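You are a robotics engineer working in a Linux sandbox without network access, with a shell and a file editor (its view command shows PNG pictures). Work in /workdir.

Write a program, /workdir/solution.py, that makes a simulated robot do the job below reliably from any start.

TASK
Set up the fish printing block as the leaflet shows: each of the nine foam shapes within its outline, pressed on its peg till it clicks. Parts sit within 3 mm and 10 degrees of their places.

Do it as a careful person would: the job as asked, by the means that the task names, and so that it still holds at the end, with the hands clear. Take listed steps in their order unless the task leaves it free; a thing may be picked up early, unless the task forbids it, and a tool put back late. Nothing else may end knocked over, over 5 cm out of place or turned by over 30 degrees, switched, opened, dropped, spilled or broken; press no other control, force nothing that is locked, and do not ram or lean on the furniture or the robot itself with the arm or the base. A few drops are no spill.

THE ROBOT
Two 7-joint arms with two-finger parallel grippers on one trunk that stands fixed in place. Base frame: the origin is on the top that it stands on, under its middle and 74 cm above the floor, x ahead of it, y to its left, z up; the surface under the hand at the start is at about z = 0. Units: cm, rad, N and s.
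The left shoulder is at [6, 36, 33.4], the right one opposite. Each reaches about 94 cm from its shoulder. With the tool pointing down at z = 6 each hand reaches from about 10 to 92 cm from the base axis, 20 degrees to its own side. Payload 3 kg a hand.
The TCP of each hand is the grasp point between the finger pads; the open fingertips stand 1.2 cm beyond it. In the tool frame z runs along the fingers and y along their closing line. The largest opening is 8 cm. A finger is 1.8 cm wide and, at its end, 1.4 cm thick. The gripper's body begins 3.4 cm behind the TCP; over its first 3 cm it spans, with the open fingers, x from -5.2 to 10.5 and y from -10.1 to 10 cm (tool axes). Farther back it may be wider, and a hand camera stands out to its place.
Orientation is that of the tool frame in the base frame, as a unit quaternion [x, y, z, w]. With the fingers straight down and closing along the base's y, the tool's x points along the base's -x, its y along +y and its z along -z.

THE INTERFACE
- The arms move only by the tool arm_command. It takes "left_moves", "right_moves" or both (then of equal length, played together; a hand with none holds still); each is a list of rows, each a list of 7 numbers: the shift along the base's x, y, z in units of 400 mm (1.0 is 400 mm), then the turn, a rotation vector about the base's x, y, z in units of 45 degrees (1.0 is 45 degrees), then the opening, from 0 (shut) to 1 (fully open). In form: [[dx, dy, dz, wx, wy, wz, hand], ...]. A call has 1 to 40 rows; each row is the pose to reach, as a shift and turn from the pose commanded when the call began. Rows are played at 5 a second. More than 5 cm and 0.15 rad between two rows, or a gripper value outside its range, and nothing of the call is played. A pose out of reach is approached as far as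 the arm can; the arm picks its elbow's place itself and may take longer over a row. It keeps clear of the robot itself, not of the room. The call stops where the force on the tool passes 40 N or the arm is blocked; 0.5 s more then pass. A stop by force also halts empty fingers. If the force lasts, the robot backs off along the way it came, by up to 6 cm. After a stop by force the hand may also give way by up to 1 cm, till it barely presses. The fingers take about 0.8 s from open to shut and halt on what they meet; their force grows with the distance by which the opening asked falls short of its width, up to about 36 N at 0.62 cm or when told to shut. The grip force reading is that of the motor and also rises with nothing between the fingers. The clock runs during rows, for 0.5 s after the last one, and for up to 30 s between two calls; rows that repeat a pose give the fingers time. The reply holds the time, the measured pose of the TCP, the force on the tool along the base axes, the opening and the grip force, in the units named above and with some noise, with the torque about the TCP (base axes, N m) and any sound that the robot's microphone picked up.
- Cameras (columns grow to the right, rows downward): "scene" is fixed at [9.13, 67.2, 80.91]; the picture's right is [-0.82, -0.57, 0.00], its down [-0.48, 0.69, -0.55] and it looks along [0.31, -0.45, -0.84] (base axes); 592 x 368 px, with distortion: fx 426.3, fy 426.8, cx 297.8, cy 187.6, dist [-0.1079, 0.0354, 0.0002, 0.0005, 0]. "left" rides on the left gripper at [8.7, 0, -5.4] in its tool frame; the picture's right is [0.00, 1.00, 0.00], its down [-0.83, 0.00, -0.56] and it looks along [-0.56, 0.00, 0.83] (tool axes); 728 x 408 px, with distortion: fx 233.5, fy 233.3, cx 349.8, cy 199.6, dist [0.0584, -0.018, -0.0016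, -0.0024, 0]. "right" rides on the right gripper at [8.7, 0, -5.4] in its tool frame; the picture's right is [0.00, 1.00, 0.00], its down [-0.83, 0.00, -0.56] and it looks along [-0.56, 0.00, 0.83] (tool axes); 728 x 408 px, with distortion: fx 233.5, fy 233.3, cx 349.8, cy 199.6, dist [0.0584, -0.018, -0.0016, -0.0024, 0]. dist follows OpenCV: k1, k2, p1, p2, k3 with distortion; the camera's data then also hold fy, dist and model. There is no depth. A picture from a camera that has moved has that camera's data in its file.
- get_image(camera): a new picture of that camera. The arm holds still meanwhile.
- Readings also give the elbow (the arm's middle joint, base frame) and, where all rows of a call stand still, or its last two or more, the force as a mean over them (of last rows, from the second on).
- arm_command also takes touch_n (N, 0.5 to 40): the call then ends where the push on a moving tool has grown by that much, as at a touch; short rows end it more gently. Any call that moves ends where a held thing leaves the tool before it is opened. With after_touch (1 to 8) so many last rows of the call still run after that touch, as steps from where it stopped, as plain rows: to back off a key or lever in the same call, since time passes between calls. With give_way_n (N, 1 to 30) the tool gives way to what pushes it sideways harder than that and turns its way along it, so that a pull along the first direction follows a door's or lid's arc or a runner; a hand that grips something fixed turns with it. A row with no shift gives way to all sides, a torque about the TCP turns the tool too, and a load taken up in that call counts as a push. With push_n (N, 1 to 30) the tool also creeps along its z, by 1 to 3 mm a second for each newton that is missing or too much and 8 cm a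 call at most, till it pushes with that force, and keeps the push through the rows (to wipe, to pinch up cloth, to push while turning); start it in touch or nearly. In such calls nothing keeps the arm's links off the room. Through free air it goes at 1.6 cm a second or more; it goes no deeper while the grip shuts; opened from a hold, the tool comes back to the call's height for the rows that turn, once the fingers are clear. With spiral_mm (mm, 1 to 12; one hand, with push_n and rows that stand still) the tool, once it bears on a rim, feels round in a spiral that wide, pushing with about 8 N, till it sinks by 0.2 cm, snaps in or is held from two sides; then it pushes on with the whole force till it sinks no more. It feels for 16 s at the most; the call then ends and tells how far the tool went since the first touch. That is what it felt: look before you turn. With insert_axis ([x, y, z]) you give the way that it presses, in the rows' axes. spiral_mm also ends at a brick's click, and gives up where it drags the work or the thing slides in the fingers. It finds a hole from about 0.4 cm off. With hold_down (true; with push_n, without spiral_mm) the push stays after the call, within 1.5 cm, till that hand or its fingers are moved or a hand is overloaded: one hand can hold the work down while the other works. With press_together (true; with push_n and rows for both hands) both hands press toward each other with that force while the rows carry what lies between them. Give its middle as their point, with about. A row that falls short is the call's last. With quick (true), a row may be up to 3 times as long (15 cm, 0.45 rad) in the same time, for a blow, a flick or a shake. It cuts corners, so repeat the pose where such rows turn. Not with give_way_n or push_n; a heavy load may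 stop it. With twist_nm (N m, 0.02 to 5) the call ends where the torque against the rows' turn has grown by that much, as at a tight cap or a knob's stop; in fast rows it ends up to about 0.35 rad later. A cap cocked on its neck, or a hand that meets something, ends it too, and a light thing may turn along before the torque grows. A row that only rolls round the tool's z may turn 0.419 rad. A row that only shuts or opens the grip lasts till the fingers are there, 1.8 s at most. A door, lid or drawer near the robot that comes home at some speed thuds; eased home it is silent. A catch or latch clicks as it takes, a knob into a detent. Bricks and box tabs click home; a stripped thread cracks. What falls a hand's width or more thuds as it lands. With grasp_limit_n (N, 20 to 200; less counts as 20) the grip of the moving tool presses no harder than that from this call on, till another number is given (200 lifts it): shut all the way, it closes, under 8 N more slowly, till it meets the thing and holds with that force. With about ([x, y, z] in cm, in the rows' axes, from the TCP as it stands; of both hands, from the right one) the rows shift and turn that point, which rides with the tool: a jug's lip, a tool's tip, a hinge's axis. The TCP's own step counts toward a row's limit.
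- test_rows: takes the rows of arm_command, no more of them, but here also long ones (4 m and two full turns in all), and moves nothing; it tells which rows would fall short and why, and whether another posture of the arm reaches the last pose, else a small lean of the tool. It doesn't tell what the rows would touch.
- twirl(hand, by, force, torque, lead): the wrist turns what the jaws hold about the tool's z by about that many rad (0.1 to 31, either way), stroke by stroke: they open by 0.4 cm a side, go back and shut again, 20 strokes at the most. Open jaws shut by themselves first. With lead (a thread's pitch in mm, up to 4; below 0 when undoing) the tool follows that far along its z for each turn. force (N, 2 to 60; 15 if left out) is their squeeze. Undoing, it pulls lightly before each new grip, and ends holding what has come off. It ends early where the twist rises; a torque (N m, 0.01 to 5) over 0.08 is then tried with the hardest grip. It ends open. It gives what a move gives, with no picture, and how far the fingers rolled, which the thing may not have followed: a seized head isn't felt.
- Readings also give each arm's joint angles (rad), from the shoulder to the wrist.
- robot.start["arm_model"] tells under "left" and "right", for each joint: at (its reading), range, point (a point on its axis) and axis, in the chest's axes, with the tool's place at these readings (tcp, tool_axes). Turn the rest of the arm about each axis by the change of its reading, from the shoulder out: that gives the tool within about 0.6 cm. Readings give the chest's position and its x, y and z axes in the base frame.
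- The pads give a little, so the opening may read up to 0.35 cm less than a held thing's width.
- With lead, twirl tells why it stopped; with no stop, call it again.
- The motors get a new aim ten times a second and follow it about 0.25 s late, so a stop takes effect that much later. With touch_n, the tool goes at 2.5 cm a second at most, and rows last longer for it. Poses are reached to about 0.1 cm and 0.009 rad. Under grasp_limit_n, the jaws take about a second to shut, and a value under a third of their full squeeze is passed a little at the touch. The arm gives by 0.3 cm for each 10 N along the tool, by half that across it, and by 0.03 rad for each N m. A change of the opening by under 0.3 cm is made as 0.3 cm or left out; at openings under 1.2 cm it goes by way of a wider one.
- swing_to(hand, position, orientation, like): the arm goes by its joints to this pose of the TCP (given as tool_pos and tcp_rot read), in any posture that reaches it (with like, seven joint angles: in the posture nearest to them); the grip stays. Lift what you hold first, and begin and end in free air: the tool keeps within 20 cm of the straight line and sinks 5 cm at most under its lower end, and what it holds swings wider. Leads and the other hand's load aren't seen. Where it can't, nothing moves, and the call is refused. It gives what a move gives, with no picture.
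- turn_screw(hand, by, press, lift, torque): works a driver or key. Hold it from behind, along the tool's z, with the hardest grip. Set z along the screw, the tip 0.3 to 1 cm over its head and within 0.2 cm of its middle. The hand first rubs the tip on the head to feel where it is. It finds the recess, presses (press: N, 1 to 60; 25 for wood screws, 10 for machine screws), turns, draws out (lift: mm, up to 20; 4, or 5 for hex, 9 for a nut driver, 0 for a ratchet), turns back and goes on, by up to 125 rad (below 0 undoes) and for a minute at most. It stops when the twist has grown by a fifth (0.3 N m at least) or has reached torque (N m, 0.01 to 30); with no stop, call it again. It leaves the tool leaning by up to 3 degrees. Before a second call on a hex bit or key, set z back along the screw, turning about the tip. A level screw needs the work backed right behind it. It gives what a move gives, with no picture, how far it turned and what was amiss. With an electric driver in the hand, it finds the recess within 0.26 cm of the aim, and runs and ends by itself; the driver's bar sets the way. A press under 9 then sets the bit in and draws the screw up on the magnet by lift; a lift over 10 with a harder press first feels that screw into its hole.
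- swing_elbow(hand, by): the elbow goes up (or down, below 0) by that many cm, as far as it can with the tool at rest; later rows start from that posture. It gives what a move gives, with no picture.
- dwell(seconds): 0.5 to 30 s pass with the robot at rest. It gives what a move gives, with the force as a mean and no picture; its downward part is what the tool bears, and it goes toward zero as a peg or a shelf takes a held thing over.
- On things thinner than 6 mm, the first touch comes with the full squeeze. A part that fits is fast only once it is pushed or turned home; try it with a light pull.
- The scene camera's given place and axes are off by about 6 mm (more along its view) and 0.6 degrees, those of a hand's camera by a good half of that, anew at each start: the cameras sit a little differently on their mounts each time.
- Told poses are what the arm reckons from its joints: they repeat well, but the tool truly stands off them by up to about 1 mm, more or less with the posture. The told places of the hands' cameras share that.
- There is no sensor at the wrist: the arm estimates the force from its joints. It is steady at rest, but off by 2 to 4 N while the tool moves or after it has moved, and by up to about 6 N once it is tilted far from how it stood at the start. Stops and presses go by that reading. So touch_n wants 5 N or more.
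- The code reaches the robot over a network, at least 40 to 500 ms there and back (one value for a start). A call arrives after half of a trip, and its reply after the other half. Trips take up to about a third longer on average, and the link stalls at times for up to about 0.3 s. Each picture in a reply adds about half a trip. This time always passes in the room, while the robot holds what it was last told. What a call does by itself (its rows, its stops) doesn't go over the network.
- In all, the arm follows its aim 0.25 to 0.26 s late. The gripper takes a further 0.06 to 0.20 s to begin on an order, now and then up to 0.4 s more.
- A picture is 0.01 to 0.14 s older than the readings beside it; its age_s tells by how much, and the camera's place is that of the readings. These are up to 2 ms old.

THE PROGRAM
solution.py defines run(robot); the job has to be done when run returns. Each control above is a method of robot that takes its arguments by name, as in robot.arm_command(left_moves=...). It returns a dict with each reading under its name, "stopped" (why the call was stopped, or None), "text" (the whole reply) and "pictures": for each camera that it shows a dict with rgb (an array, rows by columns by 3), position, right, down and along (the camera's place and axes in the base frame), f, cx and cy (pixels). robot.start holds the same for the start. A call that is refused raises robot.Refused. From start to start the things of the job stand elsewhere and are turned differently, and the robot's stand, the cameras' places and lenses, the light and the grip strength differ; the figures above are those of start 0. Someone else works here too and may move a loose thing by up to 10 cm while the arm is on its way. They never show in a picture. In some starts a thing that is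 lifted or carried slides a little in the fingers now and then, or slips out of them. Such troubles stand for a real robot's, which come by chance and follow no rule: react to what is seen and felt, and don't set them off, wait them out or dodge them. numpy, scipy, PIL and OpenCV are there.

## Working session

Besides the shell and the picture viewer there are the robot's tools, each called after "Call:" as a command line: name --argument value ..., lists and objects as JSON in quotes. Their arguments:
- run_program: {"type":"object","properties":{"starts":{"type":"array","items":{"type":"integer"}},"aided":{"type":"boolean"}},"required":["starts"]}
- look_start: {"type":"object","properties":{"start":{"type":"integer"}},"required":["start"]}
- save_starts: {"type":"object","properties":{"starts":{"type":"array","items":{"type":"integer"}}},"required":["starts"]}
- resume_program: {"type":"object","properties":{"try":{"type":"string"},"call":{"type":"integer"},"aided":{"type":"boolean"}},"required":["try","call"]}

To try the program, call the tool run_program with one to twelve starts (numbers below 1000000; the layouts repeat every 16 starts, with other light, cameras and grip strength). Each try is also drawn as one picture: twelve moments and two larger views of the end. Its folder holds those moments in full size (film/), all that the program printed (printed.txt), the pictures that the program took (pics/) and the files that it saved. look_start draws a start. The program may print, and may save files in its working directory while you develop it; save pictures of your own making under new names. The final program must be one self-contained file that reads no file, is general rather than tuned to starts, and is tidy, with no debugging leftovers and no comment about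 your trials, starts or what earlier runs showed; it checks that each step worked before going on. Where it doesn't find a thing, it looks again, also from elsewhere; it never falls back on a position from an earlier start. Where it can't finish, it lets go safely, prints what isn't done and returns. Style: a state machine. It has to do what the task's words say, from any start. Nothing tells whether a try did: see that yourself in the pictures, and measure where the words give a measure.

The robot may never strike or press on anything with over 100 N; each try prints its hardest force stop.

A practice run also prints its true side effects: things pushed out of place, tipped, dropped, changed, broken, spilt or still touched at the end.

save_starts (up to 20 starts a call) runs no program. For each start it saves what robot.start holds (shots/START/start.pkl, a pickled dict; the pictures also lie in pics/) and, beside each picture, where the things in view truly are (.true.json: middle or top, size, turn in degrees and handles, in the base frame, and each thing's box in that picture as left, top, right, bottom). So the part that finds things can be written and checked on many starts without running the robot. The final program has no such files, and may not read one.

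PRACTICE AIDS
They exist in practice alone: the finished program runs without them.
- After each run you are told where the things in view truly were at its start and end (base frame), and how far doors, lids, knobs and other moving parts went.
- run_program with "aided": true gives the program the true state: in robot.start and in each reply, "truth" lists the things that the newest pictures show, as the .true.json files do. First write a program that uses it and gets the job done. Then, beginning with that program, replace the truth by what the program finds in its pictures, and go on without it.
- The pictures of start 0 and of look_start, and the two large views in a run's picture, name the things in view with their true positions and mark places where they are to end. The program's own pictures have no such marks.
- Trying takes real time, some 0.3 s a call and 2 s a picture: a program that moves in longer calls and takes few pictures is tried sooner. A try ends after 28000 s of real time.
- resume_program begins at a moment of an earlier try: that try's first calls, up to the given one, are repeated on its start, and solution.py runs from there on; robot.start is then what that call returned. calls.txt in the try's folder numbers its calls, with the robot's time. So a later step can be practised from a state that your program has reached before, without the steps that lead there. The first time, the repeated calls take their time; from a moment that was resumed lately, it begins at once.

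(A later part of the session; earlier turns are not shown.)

```bash
cd /workdir; ls; ls dev; wc -l dev/p*.py dev/main.py; cat dev/build.sh; cat dev/wrapper.py; cat dev/inject.py; cat dev/ed.py
```

```text
dev
pics
runs
shots
solution.py
start0
__pycache__
ba.pkl
ba.py
bh.py
build.sh
cam0.py
col.py
data.py
ed.py
ex.py
exlib.py
he.py
held.pkl
held2.pkl
inject.py
main.py
mkheld.py
mosaic.py
ne.py
old
p1_model.py
p2_vision.py
p3_arm.py
p4_plan.py
p5_job.py
peg.py
rec.py
replay.py
show.py
slides.py
swings.pkl
t1.py
t10.py
t11.py
t12.py
t13.py
t14.py
t15.py
t16.py
t17.py
t18.py
t19.py
t2.py
t20.py
t21.py
t22.py
t3.py
t4.py
t5.py
t6.py
t7.py
t8.py
t9.py
u1.py
u10.py
u2.py
u3.py
u4.py
u5.py
u6.py
u7.py
u8.py
u9.py
wrapper.py
   244 dev/p1_model.py
   426 dev/p2_vision.py
   260 dev/p3_arm.py
   389 dev/p4_plan.py
   577 dev/p5_job.py
    20 dev/peg.py
  1896 dev/main.py
  3812 total
cd /workdir/dev; cat p[0-9]_*.py > main.py
import sys, io, contextlib, re; sys.path.insert(0, '/workdir/dev')
import main
from rec import Rec
import inject
def run(robot):
    robot=Rec(robot,False); out=io.StringIO()
    try:
        with contextlib.redirect_stdout(out):
            robot.job=main.Job(robot); inject.install(robot); robot.job.run()
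    finally:
        robot.save(); open('notes.txt','w').write(out.getvalue())
        print('\n'.join(l[:130] for l in out.getvalue().split('\n') if re.search('Setback|REFUSED|The |All nine|Not done|examined|INJECT|thud',l))[-1500:])
def install(robot): pass
def edit(path, *pairs):
    s=open(path).read()
    for a,b in pairs:
        if isinstance(a,tuple):
            i=s.index(a[0]); j=s.index(a[1],i) if a[1] else len(s); s=s[:i]+b+s[j:]
        else:
            assert s.count(a)==1,(a,s.count(a)); s=s.replace(a,b)
    open(path,'w').write(s)
```

```bash
cd /workdir; cat dev/p1_model.py
```

```text
"""Sets up the fish printing block: nine foam shapes, each pressed on its peg in the leaflet's order.

Units are cm, rad and N. A pose is a 4 x 4 matrix. The frame of a shape has its origin under the
middle of its socket and the axes that the block has once the shape is in place.
"""
from dataclasses import dataclass
from itertools import product

import cv2
import numpy as np
from scipy.ndimage import gaussian_filter1d
from scipy.spatial.transform import Rotation

# ---------------------------------------------------------------------------------------------
# Geometry
# ---------------------------------------------------------------------------------------------


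def flat_pose(x=0.0, y=0.0, z=0.0, yaw=0.0):
    c, s = np.cos(yaw), np.sin(yaw)
    return np.array([[c, -s, 0, x], [s, c, 0, y], [0, 0, 1, z], [0, 0, 0, 1.0]])


def twist_pose(twist):
    """The pose of a shift (first three numbers) and a rotation vector (last three)."""
    pose = np.eye(4)
    pose[:3, :3] = cv2.Rodrigues(np.array(twist[3:], float))[0]
    pose[:3, 3] = twist[:3]
    return pose


def turn_of(matrix):
    return Rotation.from_matrix(matrix[:3, :3]).as_rotvec()


def inverse(pose):
    result = np.eye(4)
    result[:3, :3] = pose[:3, :3].T
    result[:3, 3] = -pose[:3, :3].T @ pose[:3, 3]
    return result


def carry(pose, points):
    return np.asarray(points, float) @ pose[:3, :3].T + pose[:3, 3]


def raised(pose, height):
    return flat_pose(z=height) @ pose


def yaw_of(pose):
    return np.arctan2(pose[1, 0], pose[0, 0])


def tilt_of(pose):
    return np.arccos(np.clip(pose[2, 2], -1, 1))


def poses_agree(first, second, shift, turn):
    between = inverse(first) @ second
    return np.linalg.norm(between[:3, 3]) < shift and np.linalg.norm(turn_of(between)) < turn


def wrap(angle, period=2 * np.pi):
    return (angle + period / 2) % period - period / 2


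def at_height(points, z):
    points = np.asarray(points, float)
    return np.concatenate([points, np.full(points.shape[:-1] + (1,), z)], axis=-1)


def unit(vectors):
    return vectors / np.maximum(np.linalg.norm(vectors, axis=-1, keepdims=True), 1e-9)


def rectangle(x0, x1, y0, y1):
    return np.array([(x0, y0), (x1, y0), (x1, y1), (x0, y1)], float)


def circle(x, y, radius, corners=24):
    angles = np.arange(corners) * 2 * np.pi / corners
    return np.c_[x + radius * np.cos(angles), y + radius * np.sin(angles)]


def outward_normals(polygon):
    along = unit(np.roll(polygon, -1, axis=0) - polygon)
    return np.c_[along[:, 1], -along[:, 0]]


def grown(polygon, margin):
    after = outward_normals(polygon)
    before = np.roll(after, 1, axis=0)
    return polygon + margin * (before + after) / (1 + (before * after).sum(1))[:, None]


def polygon_distance(polygon, points):
    """How far points lie outside a convex, anticlockwise polygon (below 0: inside)."""
    normals = outward_normals(polygon)
    return (points[..., :2] @ normals.T - (normals * polygon).sum(1)).max(-1)


def polygon_gap(first, second):
    """How far apart two convex, anticlockwise polygons are at the least (below 0: they overlap)."""
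    def beyond(polygon, points):
        normals = outward_normals(polygon)
        return ((points @ normals.T).min(0) - (normals * polygon).sum(1)).max()

    return max(beyond(first, second), beyond(second, first))


def footprint(pose, polygon):
    return carry(pose, at_height(polygon, 0.0))[:, :2]


def hull_of(points):
    """Indices of the points on their convex hull, anticlockwise."""
    return cv2.convexHull(np.float32(np.round(points[:, :2], 3)), returnPoints=False)[:, 0]


def edge_samples(polygon, spacing, inset):
    """Points along a polygon, kept off its corners, with the outward normal at each."""
    points, normals = [], []
    ends = np.roll(polygon, -1, axis=0)
    for start, end, normal in zip(polygon, ends, outward_normals(polygon)):
        length = np.linalg.norm(end - start)
        free = min(inset / length, 0.25)
        count = max(1, int(round(length * (1 - 2 * free) / spacing)))
        share = free + (1 - 2 * free) * (np.arange(count) + 0.5) / count
        points.append(start + share[:, None] * (end - start))
        normals.append(np.tile(normal, (count, 1)))
    return np.vstack(points), np.vstack(normals)


def solve(residuals, start, spread, noise, rounds=4):
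    """Robust Gauss-Newton. Each unknown has a prior about 0 with the given spread (0: fixed)."""
    x = np.array(start, float)
    spread = np.asarray(spread, float)
    free = np.flatnonzero(spread > 0)
    for _ in range(rounds):
        r = residuals(x)
        jacobian = np.array([(residuals(x + 1e-4 * np.eye(len(x))[i]) - r) / 1e-4 for i in free]).T
        scale = max(noise, 1.5 * np.median(np.abs(r)))
        weights = 1 / (1 + (r / (2 * scale)) ** 2) / scale ** 2
        prior = 1 / spread[free] ** 2
        normal = jacobian.T @ (weights[:, None] * jacobian) + np.diag(prior)
        x[free] -= np.linalg.solve(normal, jacobian.T @ (weights * r) + prior * x[free])
    return x


# ---------------------------------------------------------------------------------------------
# The printing set
# ---------------------------------------------------------------------------------------------

BOARD = rectangle(-13.5, 13.5, -8.5, 8.5)
BOARD_HEIGHT = 2.6
PEG_WIDTH, PEG_HEIGHT = 0.9, 0.8
THICKNESS = 1.7
SEAM_HEIGHT, TOP_INSET = 1.2, 0.12
LEAFLET_WIDTH, LEAFLET_DEPTH, LEAFLET_HEIGHT, LEAFLET_LEAN = 42.0, 19.3, 26.5, 0.5


@dataclass(eq=False)
class Shape:
    """A foam shape. Its tint is (log R/G, log B/G) against the table's."""
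    name: str
    outline: np.ndarray
    period: float
    tint: tuple
    grips: list

    def __post_init__(self):
        self.corners = np.vstack([at_height(self.outline, 0.0), at_height(self.outline, SEAM_HEIGHT),
                                  at_height(grown(self.outline, -TOP_INSET), THICKNESS)])
        moments = cv2.moments(np.float32(self.outline))
        self.middle = np.array([moments["m10"] / moments["m00"], moments["m01"] / moments["m00"], THICKNESS / 2])
        sides = outward_normals(self.outline)
        self.normals = np.vstack([at_height(sides, 0.0), (0, 0, -1), (0, 0, 1)])
        self.offsets = np.r_[(sides * self.outline).sum(1), 0.0, THICKNESS]
        self.turns = np.arange(0, 2 * np.pi - 0.01, self.period or np.pi / 9)

    def lowest(self, pose):
        return carry(pose, self.corners)[:, 2].min()

    def resting_face(self, pose):
        """The normal of the face that the shape falls on when it is let go in this pose."""
        downward = np.maximum(-self.normals @ pose[2, :3], 1e-6)
        return self.normals[((self.offsets - self.normals @ self.middle) / downward).argmin()]

    def settled(self, pose, level):
        """The pose in which the shape comes to rest on a surface at that level."""
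        normal = pose[:3, :3] @ self.resting_face(pose)
        turn = unit(np.cross(normal, (0, 0, -1))) * np.arccos(np.clip(-normal[2], -1, 1))
        middle = flat_pose(*carry(pose, self.middle))
        pose = middle @ twist_pose(np.r_[0, 0, 0, turn]) @ inverse(middle) @ pose
        return raised(pose, level - self.lowest(pose))

    def turned_like(self, pose, other):
        """Of the poses in which the shape looks the same, the one nearest to another."""
        between = inverse(pose) @ other
        difference = np.arctan2(between[1, 0] - between[0, 1], between[0, 0] + between[1, 1])
        return pose @ flat_pose(yaw=difference - wrap(difference, self.period) if self.period else difference)


@dataclass(eq=False)
class Place:
    """An outline on the block, with its peg."""
    shape: Shape
    peg: tuple

    def __post_init__(self):
        self.pose = flat_pose(*self.peg)
        self.outline = self.shape.outline + self.peg


def body_slice(x0, x1, peg):
    """A slice of the fish's body, whose back and belly are parabolas."""
    x = np.linspace(x0, x1, 4)
    half = 2.8 * (1 - (x / 9) ** 2)
    return np.vstack([np.c_[x, -half], np.c_[x, half][::-1]]) - (peg, 0)


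def parallelogram(length, height, shear):
    return np.array([(-length - shear, -height), (length - shear, -height),
                     (length + shear, height), (-length + shear, height)]) / 2


# A grip is (direction of the closing line in degrees, shift of the fingers across that line).
FULL, HALF = 2 * np.pi, np.pi
HEAD = Shape("head", body_slice(-8.4, -4.9, -6.2), FULL, (0.61, -0.60), [(0, 0.0), (90, -0.9)])
TAIL = Shape("tail", np.array([(-2.1, -1.2), (2.1, -2.7), (2.1, 2.7), (-2.1, 1.2)]), FULL, (0.22, 1.0),
             [(0, 0.0), (90, -1.7)])
YELLOW = Shape("yellow stripe", body_slice(-4.4, -1.7, -3.05), FULL, (-0.06, -1.24), [(90, -0.95), (0, 0.0)])
RED = Shape("red stripe", body_slice(-1.2, 1.2, 0.0), HALF, (1.0, 0.17), [(90, 0.0), (0, 0.0)])
GREEN = Shape("green stripe", body_slice(1.7, 5.6, 3.65), FULL, (-0.98, -0.46), [(90, 1.35), (0, 0.0)])
SMALL_FIN = Shape("small fin", parallelogram(2.8, 2.4, -1.2), HALF, (0.28, 0.43), [(26.6, -0.45), (90, 0.0)])
LARGE_FIN = Shape("large fin", parallelogram(4.6, 2.6, 1.4), HALF, (-1.17, 0.22), [(-28.3, 0.65), (90, 0.0)])
BUBBLE = Shape("bubble", circle(0, 0, 1.3), 0.0, (-0.72, 0.84), [(0, 0.0)])
SHAPES = [HEAD, TAIL, YELLOW, RED, GREEN, SMALL_FIN, LARGE_FIN, BUBBLE]

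# In the order of the leaflet's steps.
PLACES = [Place(HEAD, (-6.2, 0.0)), Place(TAIL, (8.2, 0.0)), Place(YELLOW, (-3.05, 0.0)), Place(RED, (0.0, 0.0)),
          Place(GREEN, (3.65, 0.0)), Place(SMALL_FIN, (0.4, -4.6)), Place(LARGE_FIN, (0.4, 4.7)),
          Place(BUBBLE, (-11.0, 3.1)), Place(BUBBLE, (-7.8, 5.8))]
```

```bash
cd /workdir; cat dev/p2_vision.py
```

```text
# ---------------------------------------------------------------------------------------------
# Seeing
# ---------------------------------------------------------------------------------------------

PLAIN_TINTS = [(0.0, 0.0), (0.0, -0.15), (0.08, -0.3), (-0.24, 0.22), (-0.33, 0.33), (0.0, 0.15), (0.12, -0.08)]
WORK_AREA = (0.0, 80.0, -70.0, 70.0)
PLAN_CELL = 0.4


class View:
    """A picture, with the pose of the tool and of the camera on it."""

    def __init__(self, picture, tool, mount, table_tint=None):
        self.rgb = np.asarray(picture["rgb"], np.float32)
        self.tool, self.pose = tool, tool @ mount
        self.focal = np.array([picture["f"], picture.get("fy", picture["f"])])
        self.centre = np.array([picture["cx"], picture["cy"]])
        self.distortion = np.array(picture.get("dist", np.zeros(5)), float)
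        self.size = np.array(self.rgb.shape[1::-1])
        self.grey = np.log(self.rgb[..., :2].mean(2) + 5)
        smooth = np.log(cv2.GaussianBlur(self.rgb, (0, 0), 0.7) + 3)
        self.tint = smooth[..., [0, 2]] - smooth[..., [1]]
        self.table_tint = self.measure_table_tint() if table_tint is None else table_tint
        self.tint -= np.float32(self.table_tint)
        tints = np.float32([shape.tint for shape in SHAPES] + PLAIN_TINTS)
        self.labels = (self.tint @ tints.T - (tints ** 2).sum(1) / 2).argmax(2)

    @property
    def eye(self):
        return self.pose[:3, 3]

    def project(self, points, pose=None):
        local = carry(inverse(self.pose if pose is None else pose), points)
        depth = np.maximum(local[..., 2], 0.2)
        x, y = local[..., 0] / depth, local[..., 1] / depth
        k1, k2, p1, p2, k3 = self.distortion
        r2 = np.minimum(x * x + y * y, 3.6)
        gain = 1 + r2 * (k1 + r2 * (k2 + r2 * k3))
        return np.stack([x * gain + 2 * p1 * x * y + p2 * (r2 + 2 * x * x),
                         y * gain + 2 * p2 * x * y + p1 * (r2 + 2 * y * y)], -1) * self.focal + self.centre

    def ray(self, pixel):
        matrix = np.array([[self.focal[0], 0, self.centre[0]], [0, self.focal[1], self.centre[1]], [0, 0, 1]])
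        x, y = cv2.undistortPoints(np.array([[pixel]], float), matrix, self.distortion).ravel()
        return unit(self.pose[:3, :3] @ (x, y, 1))

    def on_plane(self, pixel, z):
        ray = self.ray(pixel)
        return self.eye + ray * (z - self.eye[2]) / min(ray[2], -1e-3)

    def colour_of(self, shape):
        return np.uint8(self.labels == SHAPES.index(shape))

    def shows(self, pixels, border=3):
        return ((pixels >= border) & (pixels <= self.size - 1 - border)).all(-1)

    def scale_at(self, point):
        """Pixels for each cm at that point."""
        return self.focal[0] / max(carry(inverse(self.pose), point)[2], 1.0)

    @staticmethod
    def sample(image, pixels, method=cv2.INTER_LINEAR):
        grid = np.float32(pixels).reshape(len(pixels), -1, 2)
        values = cv2.remap(image, grid, None, method, borderMode=cv2.BORDER_REPLICATE)
        return values.reshape(pixels.shape[:-1] + image.shape[2:])

    def plan_of(self, image, z, cell):
        """The image redrawn over the work area at height z (rows along y, columns along x)."""
        x0, x1, y0, y1 = WORK_AREA
        grid = np.stack(np.meshgrid(np.arange(x0, x1, cell), np.arange(y0, y1, cell)), -1)
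        pixels = self.project(at_height(grid, z))
        return self.sample(image, pixels), self.shows(pixels)

    def measure_table_tint(self):
        tint, shown = self.plan_of(self.tint, 0.0, 1.0)
        tint = tint[shown]
        warmth = tint[:, 0] - tint[:, 1]
        return np.median(tint[warmth > 0.6 * np.percentile(warmth, 75)], axis=0)

    def profiles(self, image, pixels, normals, offsets):
        """The image along each normal, as a mean over three lines side by side."""
        sideways = normals[:, ::-1] * (1, -1)
        line = pixels[:, None] + offsets[None, :, None] * normals[:, None]
        return sum(self.sample(image, line + step * sideways[:, None], cv2.INTER_CUBIC) for step in (-1, 0, 1)) / 3

    def project_edges(self, points, tangents, outward):
        """Pixels of points on edges, with the edges' outward normals in the picture."""
        pixels = self.project(points)
        along = unit(self.project(points + 0.02 * tangents) - pixels)
        normals = along[:, ::-1] * (1, -1)
        signs = np.sign(((self.project(points + 0.02 * outward) - pixels) * normals).sum(1))
        return pixels, normals * np.where(signs == 0, 1, signs)[:, None]


PROFILE_STEP = 0.25


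def strongest(response, offsets, reach):
    """Offset and height of each row's peak within reach; the height is 0 where it has none."""
    inside = np.abs(offsets) <= reach + PROFILE_STEP
    response, offsets = response[:, inside], offsets[inside]
    best = response.argmax(1)
    index = np.clip(best, 1, len(offsets) - 2)
    before, peak, after = (response[np.arange(len(best)), index + k] for k in (-1, 0, 1))
    shift = np.clip(0.5 * (before - after) / np.minimum(before - 2 * peak + after, -1e-9), -1, 1)
    return offsets[index] + PROFILE_STEP * shift, np.where(best == index, peak, 0.0)


def profile_offsets(reach):
    return np.arange(-reach - 3.5, reach + 3.51, PROFILE_STEP)


def best_template(plan, inner, outers, yaws, span=WORK_AREA[:2]):
    """The score and the flat pose at which a plan is highest at the inner points against each set of outer ones."""
    first, last = (int((x - WORK_AREA[0]) / PLAN_CELL) for x in span)

    def means(points, yaw):
        cells = np.round(points @ flat_pose(yaw=yaw)[:2, :2].T / PLAN_CELL).astype(int)
        half = np.abs(cells).max(0)
        kernel = np.zeros(2 * half[::-1] + 1, np.float32)
        np.add.at(kernel, tuple((cells + half).T[::-1]), 1 / len(points))
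        return cv2.filter2D(np.float32(plan), -1, kernel, borderType=cv2.BORDER_REPLICATE)[:, first:last]

    best = (-np.inf, None)
    for yaw in yaws:
        against = np.array([means(outer, yaw) for outer in outers])
        _, score, _, (column, row) = cv2.minMaxLoc(means(inner, yaw) - (against.max(0) + against.mean(0)) / 2)
        if score > best[0]:
            best = (score, flat_pose(WORK_AREA[0] + (first + column) * PLAN_CELL, WORK_AREA[2] + row * PLAN_CELL, 0, yaw))
    return best


def find_block(view):
    """The block's rough pose, but for a half turn: a rectangle more yellow than the table."""
    balanced = view.rgb * np.float32(np.exp([0.24 - view.table_tint[0], 0, -0.22 - view.table_tint[1]]))
    yellow = cv2.GaussianBlur(balanced[..., :2].mean(2) - balanced[..., 2], (0, 0), 1.0)
    plan, shown = view.plan_of(yellow, 0.0, 1.0)
    wood = np.clip(np.log(np.maximum(yellow, 1) / max(np.median(plan[shown]), 1)), -0.4, 0.9)
    wood[view.labels < len(SHAPES)] = 0
    plan, shown = view.plan_of(wood, BOARD_HEIGHT, PLAN_CELL)
    points, normals = edge_samples(BOARD, 0.4, 1.0)
    inner, outer = (np.vstack([points + normals * depth * side for depth in (0.6, 1.0, 1.5)]) for side in (-1, 1))
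    score, pose = best_template(plan * shown, inner, [outer], np.radians(np.arange(0, 180, 2.5)))
    return raised(pose, BOARD_HEIGHT) if score > 0.3 else None


def find_leaflet(views):
    """The pose of the leaflet's front edge (x points into it): a white strip with table before and beside it."""
    plans = []
    for view in views:
        white = np.clip((view.tint[..., 1] - view.tint[..., 0] - 0.1) / 0.25, 0, 1)
        white[view.labels < len(SHAPES)] = 0
        plan, shown = view.plan_of(white, 0.0, PLAN_CELL)
        plans.append((plan * shown, shown))
    total, count = np.sum(plans, axis=0)
    plan = total / np.maximum(count, 1)
    depths, along = (0.3, 0.7, 1.1), np.arange(0.2, LEAFLET_WIDTH, 0.4) - LEAFLET_WIDTH / 2
    strip = np.array([(x, y) for x in depths for y in along])
    beside = np.array([(x, LEAFLET_WIDTH / 2 + y) for x in depths for y in np.arange(0.3, 4, 0.4)])
    score, pose = best_template(plan, strip, [strip * (-1, 1), beside, beside * (1, -1)],
                                np.radians(np.arange(-40, 41, 1.5)), (30.0, 68.0))
    return pose if score > 0.4 else None


class BlockMarks:
    """What can be seen of the block: the outlines that are still free, and its rim."""

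    def __init__(self, covered=()):
        self.covered = list(covered)
        lines = [edge_samples(place.outline, 0.25, 0.0) for place in PLACES if place not in covered]
        rim = edge_samples(BOARD - 0.07 * np.sign(BOARD), 1.0, 0.6)
        self.points = at_height(np.vstack([points for points, _ in lines] + [rim[0]]), 0.0)
        self.outward = at_height(np.vstack([normals for _, normals in lines] + [rim[1]]), 0.0)
        self.on_rim = np.arange(len(self.points)) >= len(self.points) - len(rim[0])
        self.weights = np.where(self.on_rim, 0.4, 1.0)

    def search(self, view, pose, reach):
        """The pose within reach that puts the outlines on dark lines and the shapes on their colours, and its score."""
        dark = np.clip(cv2.morphologyEx(view.grey, cv2.MORPH_BLACKHAT, np.ones((5, 5))), 0, 0.12)
        dark[view.labels < len(SHAPES)] = 0
        dark = cv2.GaussianBlur(dark, (0, 0), 1.2) - cv2.GaussianBlur(dark, (0, 0), 5.0)
        cues = [(dark, self.points[~self.on_rim][::2])]
        for place in self.covered:
            top = edge_samples(grown(place.outline, -0.2), 1.0, 0.0)[0]
            cues.append((cv2.GaussianBlur(np.float32(view.colour_of(place.shape)), (0, 0), 1.5) * 0.1,
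                         at_height(top, THICKNESS)))
        steps = np.linspace(-reach, reach, 2 * int(np.ceil(reach / 0.12)) + 1)
        shifts = at_height(np.stack(np.meshgrid(steps, steps), -1).reshape(-1, 2), 0.0)
        best = (-np.inf, pose)
        for yaw in np.linspace(-0.06, 0.06, 7):
            turned = pose @ flat_pose(yaw=yaw)
            scores = sum(view.sample(image, view.project(carry(turned, points) + shifts[:, None])).sum(1)
                         for image, points in cues if len(points))
            if scores.max() > best[0]:
                best = (scores.max(), flat_pose(*shifts[scores.argmax()]) @ turned)
        return best

    def match(self, view, pose, reach):
        """Which marks are in plain sight, which were found, and where, with their normals."""
        outward = self.outward @ pose[:3, :3].T
        pixels, normals = view.project_edges(carry(pose, self.points), np.cross(pose[:3, 2], outward), outward)
        offsets = profile_offsets(reach)
        grey = view.profiles(view.grey, pixels, normals, offsets)
        width = 1.0 / PROFILE_STEP
        ridge = gaussian_filter1d(grey, width, axis=1, order=2, mode="nearest") * width ** 2
        step = -gaussian_filter1d(grey, width, axis=1, order=1, mode="nearest") * width
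        shift, strength = strongest(np.where(self.on_rim[:, None], step * 0.3, ridge), offsets, reach)
        sides = pixels[:, None] + np.array([-3.0, 3.0])[:, None] * normals[:, None]
        woody = np.linalg.norm(view.sample(view.tint, sides) - (0.01, -0.12), axis=-1) < 0.24
        clear = woody.all(1) & view.shows(pixels, 6)
        return clear, clear & (strength > 0.012), pixels + shift[:, None] * normals, normals

    def misfit(self, view, pose, match, camera=None):
        _, found, pixels, normals = match
        off = view.project(carry(pose, self.points[found]), camera) - pixels[found]
        return (off * normals[found]).sum(1) * self.weights[found]

    def track(self, view, pose, spread, reaches=(3.0, 2.0, 1.5)):
        """The block's pose fitted to one picture, or None if its marks do not fit."""
        twist = np.zeros(6)
        for reach in reaches:
            match = self.match(view, pose @ twist_pose(twist), reach)
            if match[1].sum() < 20:
                return None
            twist = solve(lambda x: self.misfit(view, pose @ twist_pose(x), match), twist, spread, 0.25)
        fitted = pose @ twist_pose(twist)
        close = (np.abs(self.misfit(view, fitted, match)) < 0.5).sum()
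        return fitted if close >= max(20, 0.6 * match[0].sum()) else None


def calibrate(views, poses, marks, mount):
    """The camera's mount and the block's pose that fit several pictures, with the misfit in pixels."""
    matches = [marks.match(view, pose, 1.5) for view, pose in zip(views, poses)]
    start = flat_pose(*poses[0][:3, 3], yaw_of(poses[0]))

    def residuals(x):
        return np.concatenate([marks.misfit(view, start @ twist_pose(x[6:]), match, view.tool @ mount @ twist_pose(x[:6]))
                               for view, match in zip(views, matches)])

    spread = [0.06] * 3 + [0.001] * 3 + [1, 1, 1, 0.0003, 0.0003, 0.1]
    x = solve(residuals, np.zeros(12), spread, 0.4, rounds=8)
    return mount @ twist_pose(x[:6]), start @ twist_pose(x[6:]), np.percentile(np.abs(residuals(x)), 80)


COMPASS = circle(0, 0, 1.0, 36)


@dataclass(eq=False)
class Patch:
    """A patch of a shape's colour, with how far it reaches in each direction of the compass."""
    area: float
    middle: np.ndarray
    extents: np.ndarray
    whole: bool


def patches_of(view, shape, known=()):
    """The patches of a shape's colour, but for what shapes in the known poses account for."""
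    mask = view.colour_of(shape)
    for pose in known:
        pixels = view.project(carry(pose, shape.corners))
        outline = np.int32(np.round(pixels[hull_of(pixels)]))
        cv2.polylines(cv2.fillConvexPoly(mask, outline, 0), [outline], True, 0, 4)
    mask = cv2.morphologyEx(mask, cv2.MORPH_OPEN, np.ones((3, 3), np.uint8))
    mask = cv2.morphologyEx(mask, cv2.MORPH_CLOSE, np.ones((3, 3), np.uint8))
    patches = []
    for contour in cv2.findContours(mask, cv2.RETR_EXTERNAL, cv2.CHAIN_APPROX_NONE)[0]:
        points = contour[:, 0].astype(float)
        area = cv2.contourArea(contour)
        if area >= 20:
            extents = (points @ COMPASS.T).max(0) + 0.4
            patches.append(Patch(area, points.mean(0), extents, bool(view.shows(points, 1).all())))
    return patches


def silhouette_misfit(view, shape, pose, patch):
    return (view.project(carry(pose, shape.corners)) @ COMPASS.T).max(0) - patch.extents


def silhouette_error(view, shape, pose, patch):
    """How badly the shape's silhouette misses the patch: under 1, it fits."""
    misfit, scale = silhouette_misfit(view, shape, pose, patch), view.scale_at(pose[:3, 3])
    return max(np.std(misfit) / (0.9 + 0.05 * scale), abs(np.mean(misfit)) / (2.5 + 0.1 * scale))


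def fit_lying(view, shape, patch, z):
    """The pose of a shape lying flat at height z that fits a patch best."""
    x, y, _ = view.on_plane(patch.middle, z + THICKNESS / 2)
    starts = []
    for yaw in np.arange(0, max(shape.period, 0.1), np.pi / 18):
        pose = flat_pose(x, y, z, yaw)
        misfit = silhouette_misfit(view, shape, pose, patch)
        starts.append((np.std(misfit - COMPASS @ (2 * COMPASS.T @ misfit / len(COMPASS))), yaw))
    costs = np.array([cost for cost, _ in starts])
    minima = sorted(start for start, before, after in zip(starts, np.roll(costs, 1), np.roll(costs, -1))
                    if start[0] <= min(before, after))
    poses = []
    for _, yaw in minima[:3]:
        start = flat_pose(x, y, z, yaw)
        twist = solve(lambda t: silhouette_misfit(view, shape, start @ twist_pose(t), patch), np.zeros(6),
                      [3, 3, 0, 0, 0, 0.5 * bool(shape.period)], 1.0, rounds=3)
        poses.append(start @ twist_pose(twist))
    return min(poses, key=lambda pose: np.std(silhouette_misfit(view, shape, pose, patch)))


def edge_marks(view, shape, pose):
    """Points on the shape's silhouette and on the seam under its top layer, their tangents, and which are seam."""
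    pixels, eye = view.project(carry(pose, shape.corners)), carry(inverse(pose), view.eye)
    hull = hull_of(pixels)
    points, tangents = [], []
    for first, second in zip(hull, np.roll(hull, -1)):
        start, edge = shape.corners[first], shape.corners[second] - shape.corners[first]
        # A side seen at a grazing angle mirrors the ground, which blurs its lower edge.
        if start[2] == edge[2] == 0 and 0.03 < abs(unit(eye - start - edge / 2) @ np.cross(unit(edge), (0, 0, 1))) < 0.2:
            continue
        length = np.linalg.norm(pixels[second] - pixels[first])
        free = min(2.5 / length, 0.25)
        count = int(np.ceil(length * (1 - 2 * free) / 3))
        points.append(start + np.outer(free + (1 - 2 * free) * (np.arange(count) + 0.5) / count, edge))
        tangents.append(np.tile(unit(edge), (count, 1)))
    rim, outward = edge_samples(shape.outline, 0.15, 0.2)
    seam, outward = at_height(rim - TOP_INSET / 2 * outward, SEAM_HEIGHT), at_height(outward, 0.0)
    rays = unit(eye - seam)
    shown = ((rays * outward).sum(1) * SEAM_HEIGHT * view.scale_at(pose[:3, 3]) > 4) & (rays[:, 2] > 0.2)
    points = np.vstack(points + [seam[shown]])
    tangents = np.vstack(tangents + [np.cross((0, 0, 1), outward[shown])])
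    return points, tangents, np.arange(len(points)) >= len(points) - shown.sum()


def match_edges(view, shape, pose, reach):
    """Finds the shape's edges: its points on them, their pixels and normals, and how many were looked for."""
    points, tangents, on_seam = edge_marks(view, shape, pose)
    outward = (points - shape.middle) @ pose[:3, :3].T
    pixels, normals = view.project_edges(carry(pose, points), tangents @ pose[:3, :3].T, outward)
    offsets = profile_offsets(reach)
    colours = np.maximum(view.profiles(view.rgb, pixels, normals, offsets), 0)
    light = 100 * (colours / 100) ** 1.8
    margin, width = int(3 / PROFILE_STEP), 1.0 / PROFILE_STEP
    change = unit(light[:, -margin:].mean(1) - light[:, :margin].mean(1))
    step = (gaussian_filter1d(light, 0.8 * width, axis=1, order=1, mode="nearest") * width * change[:, None]).sum(2)
    ridge = gaussian_filter1d(np.log(colours.sum(2) + 10), width, axis=1, order=2, mode="nearest") * width ** 2
    shift, strength = strongest(np.where(on_seam[:, None], 75 * ridge, step), offsets, reach)
    pixels = pixels + shift[:, None] * normals
    own = np.float32(view.colour_of(shape))
    within, beyond = (view.sample(own, pixels + side * normals) > 0.5 for side in (-2.5, 3.0))
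    found = within & (on_seam | ~beyond) & (strength > 1.0) & view.shows(pixels)
    return points[found], pixels[found], normals[found], len(points)


def fit_edges(views, shape, start, spread):
    """Refines a pose on the shape's edges. Gives the share of the edges that fit it, and the pose."""
    twist = np.zeros(6)
    spread = np.multiply(spread, [1, 1, 1, 1, 1, bool(shape.period)])
    for reach in (4.0, 3.0, 2.0, 1.5):
        matches = [match_edges(view, shape, start @ twist_pose(twist), reach) for view in views]
        if sum(len(match[0]) for match in matches) < 12:
            return 0.0, start

        def residuals(x):
            return np.concatenate([((view.project(carry(start @ twist_pose(x), points)) - pixels) * normals).sum(1)
                                   for view, (points, pixels, normals, _) in zip(views, matches)])

        twist = solve(residuals, twist, spread, 0.4, rounds=3)
    return (np.abs(residuals(twist)) < 0.8).sum() / sum(match[3] for match in matches), start @ twist_pose(twist)


def best_fit(views, shape, starts, spread):
    return max((fit_edges(views, shape, start, spread) for start in starts), key=lambda fit: fit[0])


def shows_at(view, shape, pose):
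    """From 0 to 1: how well the shape's colour fills its top and keeps within its silhouette, give or take 3 mm."""
    rim, outward = edge_samples(shape.outline, 0.2, 0.5)
    inside = view.project(carry(pose, at_height(rim - (TOP_INSET + 0.3) * outward, THICKNESS)))
    corners = view.project(carry(pose, shape.corners))
    rim, outward = edge_samples(corners[hull_of(corners)], 1.0, 0.0)
    outside = rim + 0.3 * view.scale_at(pose[:3, 3]) * outward
    own = np.float32(view.colour_of(shape))
    return min(view.sample(own, inside).mean(), 1 - view.sample(own, outside).mean())


def socket_doubt(view, shape, pose):
    """From 0 to 1: whether the picture lacks a socket under the shape, or shows one in its top."""
    eye = unit(carry(inverse(pose), view.eye) - shape.middle)
    if abs(eye[2]) < 0.3:
        return 0.0
    height = THICKNESS * (eye[2] > 0)
    hole, around = (view.sample(view.grey, view.project(carry(pose, at_height(circle(0, 0, radius), height))))
                    for radius in (0.22, 0.8))
    darkness = np.clip((np.median(around) - np.median(hole) - 0.05) / 0.2, 0, 1)
    return darkness if eye[2] > 0 else 1 - darkness


def fit_tumbled(views, shape, patches):
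    """The pose of a shape that lies any way up, from its patches in several pictures, with its edges' share."""
    rays = [view.ray(patch.middle) for view, patch in zip(views, patches)]
    across = [np.eye(3) - np.outer(ray, ray) for ray in rays]
    middle = np.linalg.solve(sum(across), sum(matrix @ view.eye for matrix, view in zip(across, views)))

    def misfits(pose):
        return np.array([silhouette_misfit(view, shape, pose, patch) for view, patch in zip(views, patches)])

    def residuals(pose):
        misfit = misfits(pose).ravel()
        return misfit - np.clip(np.median(misfit), -1.5, 1.5)

    def refined(start):
        return start @ twist_pose(solve(lambda x: residuals(start @ twist_pose(x)), np.zeros(6), [1] * 3 + [0.4] * 3, 0.7, 8))

    def shape_misfit(pose):
        misfit = misfits(pose)
        return np.abs(misfit - misfit @ COMPASS @ COMPASS.T * 2 / len(COMPASS)).mean()

    starts = [flat_pose(*middle) @ twist_pose(np.r_[0, 0, 0, turn]) @ flat_pose(*-shape.middle)
              for turn in Rotation.random(1000, 0).as_rotvec()]
    poses = sorted(map(refined, sorted(starts, key=shape_misfit)[:16]), key=lambda pose: np.abs(residuals(pose)).mean())
    overturned = flat_pose(z=THICKNESS) @ twist_pose([0, 0, 0, np.pi, 0, 0])
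    distinct = []
    for pose in poses:
        for twin in (pose, pose @ overturned):
            if not any(poses_agree(shape.turned_like(inverse(other) @ twin, np.eye(4)), np.eye(4), 0.4, 0.2)
                       for other in distinct):
                distinct.append(twin)
    fits = [fit_edges(views, shape, pose, [0.5] * 3 + [0.2] * 3) for pose in distinct[:6]]
    return max(fits, key=lambda fit: fit[0] - 0.3 * np.mean([socket_doubt(view, shape, fit[1]) for view in views]))
```

```bash
cd /workdir; cat dev/p3_arm.py
```

```text
# ---------------------------------------------------------------------------------------------
# The arms
# ---------------------------------------------------------------------------------------------

DOWN = np.diag([-1.0, 1.0, -1.0, 1.0])
CAMERA_IN_TOOL = np.array([8.7, 0.0, -5.4])
CAMERA_TILT = np.radians(34.2)
FULL_OPENING = 8.0
FINGER_WIDTH, FINGER_THICKNESS, FINGER_REACH = 1.8, 1.4, 1.2

# A link's ball: the joint that it starts from, its shift along each joint's axis, its radius.
LINK_BALLS = np.array([
    (0, 33, 0, 0, 0, 0, 0, 0, 9.0), (0, 26, 0, 0, 0, 0, 0, 0, 7.5), (0, 19, 0, 0, 0, 0, 0, 0, 6.5),
    (0, 11, 0, 0, 0, 0, 0, 0, 6.5), (0, 0, 7, 0, 0, 0, 0, 0, 6.0), (0, 0, 0, 0, 0, 0, 0, 0, 6.0),
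    (0, 0, -7, 0, 0, 0, 0, 0, 6.0), (0, 0, 0, -11, 0, 0, 0, 0, 6.5), (0, 0, 0, -21, 0, 0, 0, 0, 6.5),
    (3, 0, 0, 0, 6, 0, 0, 0, 7.0), (3, 0, 0, 0, -6, 0, 0, 0, 7.0), (4, 0, 0, 0, 0, 28, 0, 0, 7.0),
    (4, 0, 0, 0, 0, 18, 0, 0, 7.5), (4, 0, 0, 0, 0, 9, 7, 0, 5.0), (4, 0, 0, 0, 0, 9, -7, 0, 5.0),
    (4, 0, 0, 0, 0, 0, 8, 0, 5.0), (4, 0, 0, 0, 0, 0, -8, 0, 6.2), (4, 0, 0, 0, 0, 0, 0, 0, 6.0),
    (6, 0, 0, 0, 0, 0, 0, 14, 5.5), (6, 0, 0, 0, 0, 0, 0, 8, 5.5), (6, 0, 0, 0, 0, 0, 0, 2, 5.0)])
# A ball of the hand: its middle in the tool frame, its radius. The last one holds the fingertips and their load.
HAND_BALLS = np.array([(x, y, -5.0, 1.6) for x in (-1.0, 1.0) for y in (-9.0, 9.0)]
                      + [(x, y, -5.2, 1.8) for x in (-1.5, 1.5) for y in (-4.5, 0.0, 4.5)]
                      + [(0, -8.0, -8.0, 2.8), (0, 8.0, -8.0, 2.8), (-3.5, 0, -7.5, 2.0), (8.9, 0, -6.0, 2.6),
                         (5.5, 0, -12.0, 3.2), (-5.0, 0, -12.0, 3.0), (0, 0, -1.5, 3.6)])
RADII = np.r_[LINK_BALLS[:, -1], HAND_BALLS[:, -1]]
UPPER_ARM, LOWER_ARM, WRIST_AND_HAND = slice(0, 9), slice(9, None), slice(17, None)


def tool_pose(position, yaw=0.0, tilt=0.0):
    """The tool pointing down, with its camera tilted toward the vertical, then turned by yaw."""
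    return flat_pose(*position, yaw) @ twist_pose([0, 0, 0, 0, tilt, 0]) @ DOWN


def viewing_pose(target, distance, yaw=0.0, tilt=CAMERA_TILT):
    """The tool pose at which the hand camera looks straight at the target."""
    offset = CAMERA_IN_TOOL + distance * np.array([-np.sin(CAMERA_TILT), 0, np.cos(CAMERA_TILT)])
    return tool_pose(target, yaw, tilt) @ flat_pose(*-offset)


def camera_pose(picture):
    pose = flat_pose(*picture["position"])
    pose[:3, :3] = Rotation.from_matrix(np.array([picture["right"], picture["down"], picture["along"]]).T).as_matrix()
    return pose


def rotations(axis, angles):
    x, y, z = axis
    cross = np.array([[0, -z, y], [z, 0, -x], [-y, x, 0]])
    return np.eye(3) + np.multiply.outer(np.sin(angles), cross) + np.multiply.outer(1 - np.cos(angles), cross @ cross)


def turned(matrices, vectors):
    return (matrices @ np.asarray(vectors)[..., None])[..., 0]


def angle_about(axis, start, end):
    """The turn about an axis that brings one vector toward another."""
    return np.arctan2(np.cross(start, end) @ axis, (start * end).sum(-1) - (start @ axis) * (end @ axis))


def angles_about_two(first, second, start, end, branch):
    """Turns about two crossing axes (the second one acts first) from one vector to another, and if they exist."""
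    cosine, across = first @ second, np.cross(first, second)
    a = (end @ first - cosine * (start @ second)) / (1 - cosine ** 2)
    b = (start @ second - cosine * (end @ first)) / (1 - cosine ** 2)
    square = ((start * start).sum(-1) - a * a - b * b - 2 * a * b * cosine) / (across @ across)
    between = (a[:, None] * first + b[:, None] * second
               + (branch * np.sqrt(np.maximum(square, 0)))[:, None] * across)
    return angle_about(first, between, end), angle_about(second, start, between), square > -1e-3


class Chain:
    """An arm's kinematics: three axes meet at the shoulder, the fifth and sixth at the wrist."""

    ROOM = np.array([0.15, 0.15, 0.15, 0.06, 0.15, 0.12, 0.2])
    ROLLS = np.r_[0.0, np.outer(np.r_[0.05, 0.12, np.arange(0.25, 3.1, 0.2)], (1, -1)).ravel()]

    def __init__(self, model, chest):
        self.zero = np.array(model["at"], float)
        self.low, self.high = np.array(model["range"], float).T
        self.points = np.array(model["point"], float) + chest
        self.axes = unit(np.array(model["axis"], float))
        self.tool = flat_pose(*(np.array(model["tcp"]) + chest))
        self.tool[:3, :3] = Rotation.from_matrix(np.array(model["tool_axes"]).T).as_matrix()
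        self.shoulder, self.wrist = self.points[0], self.points[4]
        self.straight_wrist = wrap(self.zero[5] + angle_about(self.axes[5], self.axes[6], self.axes[4]), np.pi)

    def forward(self, joints):
        """The tool's pose, and a point and the axis of each joint, for a posture or an array of them."""
        pose = np.tile(np.eye(4), joints.shape[:-1] + (1, 1))
        rotation, shift = pose[..., :3, :3], pose[..., :3, 3]
        points, axes = np.empty((2,) + joints.shape + (3,))
        for i, (point, axis) in enumerate(zip(self.points, self.axes)):
            points[..., i, :], axes[..., i, :] = rotation @ point + shift, rotation @ axis
            rotation[:] = rotation @ rotations(axis, joints[..., i] - self.zero[i])
            shift[:] = points[..., i, :] - rotation @ point
        return pose @ self.tool, points, axes

    def balls(self, joints):
        """The middles of the balls that enclose the arm."""
        pose, points, axes = self.forward(joints)
        links = points[..., LINK_BALLS[:, 0].astype(int), :] - np.sign(self.axes[0, 2]) * LINK_BALLS[:, 1:8] @ axes
        hand = HAND_BALLS[:, :3] @ pose[..., :3, :3].swapaxes(-1, -2) + pose[..., None, :3, 3]
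        return np.concatenate([links, hand], axis=-2)

    def leeways(self, joints):
        """How far each joint is from its limits, and the wrist from straight, as shares of the room to keep."""
        return np.concatenate([np.minimum(joints - self.low, self.high - joints) / self.ROOM,
                               np.abs(joints[..., 5:6] - self.straight_wrist) / 0.18], axis=-1)

    def leeway(self, joints):
        return self.leeways(joints).min(-1)

    def follow(self, joints, target):
        """The posture in which a short straight move to the target ends, or None."""
        joints = np.array(joints, float)
        for _ in range(25):
            pose, points, axes = self.forward(joints)
            error = np.r_[(target[:3, 3] - pose[:3, 3]) / 30, turn_of(target @ inverse(pose))]
            if np.abs(error).max() < 2e-3:
                return joints if self.leeway(joints) > 0.5 else None
            jacobian = np.hstack([np.cross(axes, pose[:3, 3] - points) / 30, axes]).T
            step = jacobian.T @ np.linalg.solve(jacobian @ jacobian.T + 1e-3 * np.eye(6), error)
            joints += step * min(1.0, 0.15 / np.abs(step).max())
        return None

    def awkwardness(self, joints):
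        """0 for an upright arm with room in all joints."""
        tight = np.maximum(2.5 - self.leeways(joints), 0)
        stretch = np.maximum(1.0 - joints[..., 3], 0)
        return 0.8 * joints[..., 2] ** 2 + 0.25 * joints[..., 4] ** 2 + 0.25 * (tight ** 2).sum(-1) + 4 * stretch ** 2

    def postures(self, target):
        """The postures that reach a pose, the least awkward first."""
        axes, shoulder, wrist = self.axes, self.shoulder, self.wrist
        offset, reference = target[:3, 3] - shoulder, self.points[6] - wrist
        swivel = np.arctan2(offset[1], offset[0]) - np.arctan2(reference[1], reference[0])
        plain_roll = (yaw_of(target) - yaw_of(self.tool) - swivel) * np.sign(axes[6, 2])
        roll = np.tile(plain_roll + self.ROLLS, 4)
        wrist_branch, shoulder_branch = np.repeat([(1, 1), (1, -1), (-1, 1), (-1, -1)], len(self.ROLLS), axis=0).T
        whole = target @ inverse(self.tool)
        unroll = rotations(axes[6], -roll)
        rotation = whole[:3, :3] @ unroll
        span = carry(whole, self.points[6] + turned(unroll, wrist - self.points[6])) - shoulder

        fore, upper = wrist - self.points[3], shoulder - self.points[3]
        cosine = (fore @ fore + upper @ upper - (span * span).sum(1)) / (2 * np.linalg.norm(fore) * np.linalg.norm(upper))
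        bend = angle_about(axes[3], fore, upper) - np.arccos(np.clip(cosine, -1, 1))
        seen = turned(rotations(axes[3], -bend), upper) - fore
        fifth, sixth, exists = angles_about_two(axes[4], axes[5], turned(rotation.transpose(0, 2, 1), -span), seen,
                                                wrist_branch)
        rest = rotation @ (rotations(axes[3], bend) @ rotations(axes[4], fifth)
                           @ rotations(axes[5], sixth)).transpose(0, 2, 1)
        first, second, _ = angles_about_two(axes[0], axes[1], np.tile(axes[2], (len(roll), 1)), rest @ axes[2],
                                            shoulder_branch)
        last = (rotations(axes[0], first) @ rotations(axes[1], second)).transpose(0, 2, 1) @ rest
        third = angle_about(axes[2], axes[1], last @ axes[1])

        middle = (self.low + self.high) / 2
        joints = middle + wrap(self.zero + np.c_[first, second, third, bend, fifth, sixth, roll] - middle)
        joints = joints[exists & (np.abs(cosine) < 0.995) & (self.leeway(joints) >= 1) & (np.abs(joints[:, 2]) < 1.7)]
        return joints[np.argsort(self.awkwardness(joints))]


class Setback(Exception):
    """A step did not go as it should."""


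class Refusal(Setback):
    """The robot turned a call down, and nothing moved."""


class Link:
    """The robot with its latest readings."""

    def __init__(self, robot):
        self.robot = robot
        self.readings = dict(robot.start)

    def call(self, control, **arguments):
        try:
            reply = getattr(self.robot, control)(**arguments)
        except self.robot.Refused as refusal:
            raise Refusal(f"{control} was refused: {refusal}") from refusal
        self.readings.update(reply)
        return reply


class Arm:
    def __init__(self, link, side):
        self.link, self.side = link, side
        self.chain = Chain(link.readings["arm_model"][side], np.array(link.readings["chest position"]))
        self.outward = np.sign(self.chain.shoulder[1])
        self.rest = self.chain.postures(tool_pose((39, 51 * self.outward, 50)))[0]
        self.asked_opening = FULL_OPENING
        self.mount = inverse(self.pose) @ camera_pose(link.readings["pictures"][side])
        self.calibrated = False
        self.table_tint = None
        self.level = 0.0
        self.unreached = []

    def reading(self, name):
        return np.array(self.link.readings[f"{self.side}_{name}"], float)

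    @property
    def pose(self):
        pose = flat_pose(*self.reading("tool_pos"))
        pose[:3, :3] = Rotation.from_quat(self.reading("tcp_rot")).as_matrix()
        return pose

    @property
    def joints(self):
        return self.reading("joint angles")

    @property
    def opening(self):
        return float(self.reading("opening"))

    @property
    def push(self):
        return self.reading("ft_force")[2]

    def is_at(self, tool, shift=0.5, turn=0.04):
        return poses_agree(self.pose, tool, shift, turn)

    def balks_at(self, tool):
        """Whether the arm has already failed to come to much the same pose."""
        return any(poses_agree(tool, pose, 1.5, 0.2) for pose in self.unreached)

    def look(self):
        picture = self.link.call("get_image", camera=self.side)["pictures"][self.side]
        return View(picture, self.pose, self.mount, self.table_tint)

    def play(self, twists, **options):
        grip = float(np.clip(self.asked_opening / FULL_OPENING, 0, 1))
        rows = [(twist[:3] / 40).tolist() + (twist[3:] / (np.pi / 4)).tolist() + [grip] for twist in twists]
        return self.link.call("arm_command", **{f"{self.side}_moves": rows}, **options)

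    def twist_to(self, tool):
        return np.r_[tool[:3, 3] - self.pose[:3, 3], turn_of(tool @ inverse(self.pose))]

    def move(self, tool, step=3.0, **options):
        """Goes to a pose along a straight line, in rows of the given length."""
        twist = self.twist_to(tool)
        count = max(np.linalg.norm(twist[:3]) / step, np.linalg.norm(twist[3:]) / 0.12, 1)
        count = min(int(np.ceil(count)), 40)
        return self.play(np.linspace(0, twist, count + 1)[1:], **options)

    def rise(self, height):
        return self.move(raised(self.pose, max(height, 0)), step=2.0)

    def set_opening(self, opening):
        self.asked_opening = opening
        return self.play(np.zeros((2, 6)))

    def swing(self, joints):
        tool = self.chain.forward(joints)[0]
        return self.link.call("swing_to", hand=self.side, position=tool[:3, 3].tolist(), like=joints.tolist(),
                              orientation=Rotation.from_matrix(tool[:3, :3]).as_quat().tolist())
```

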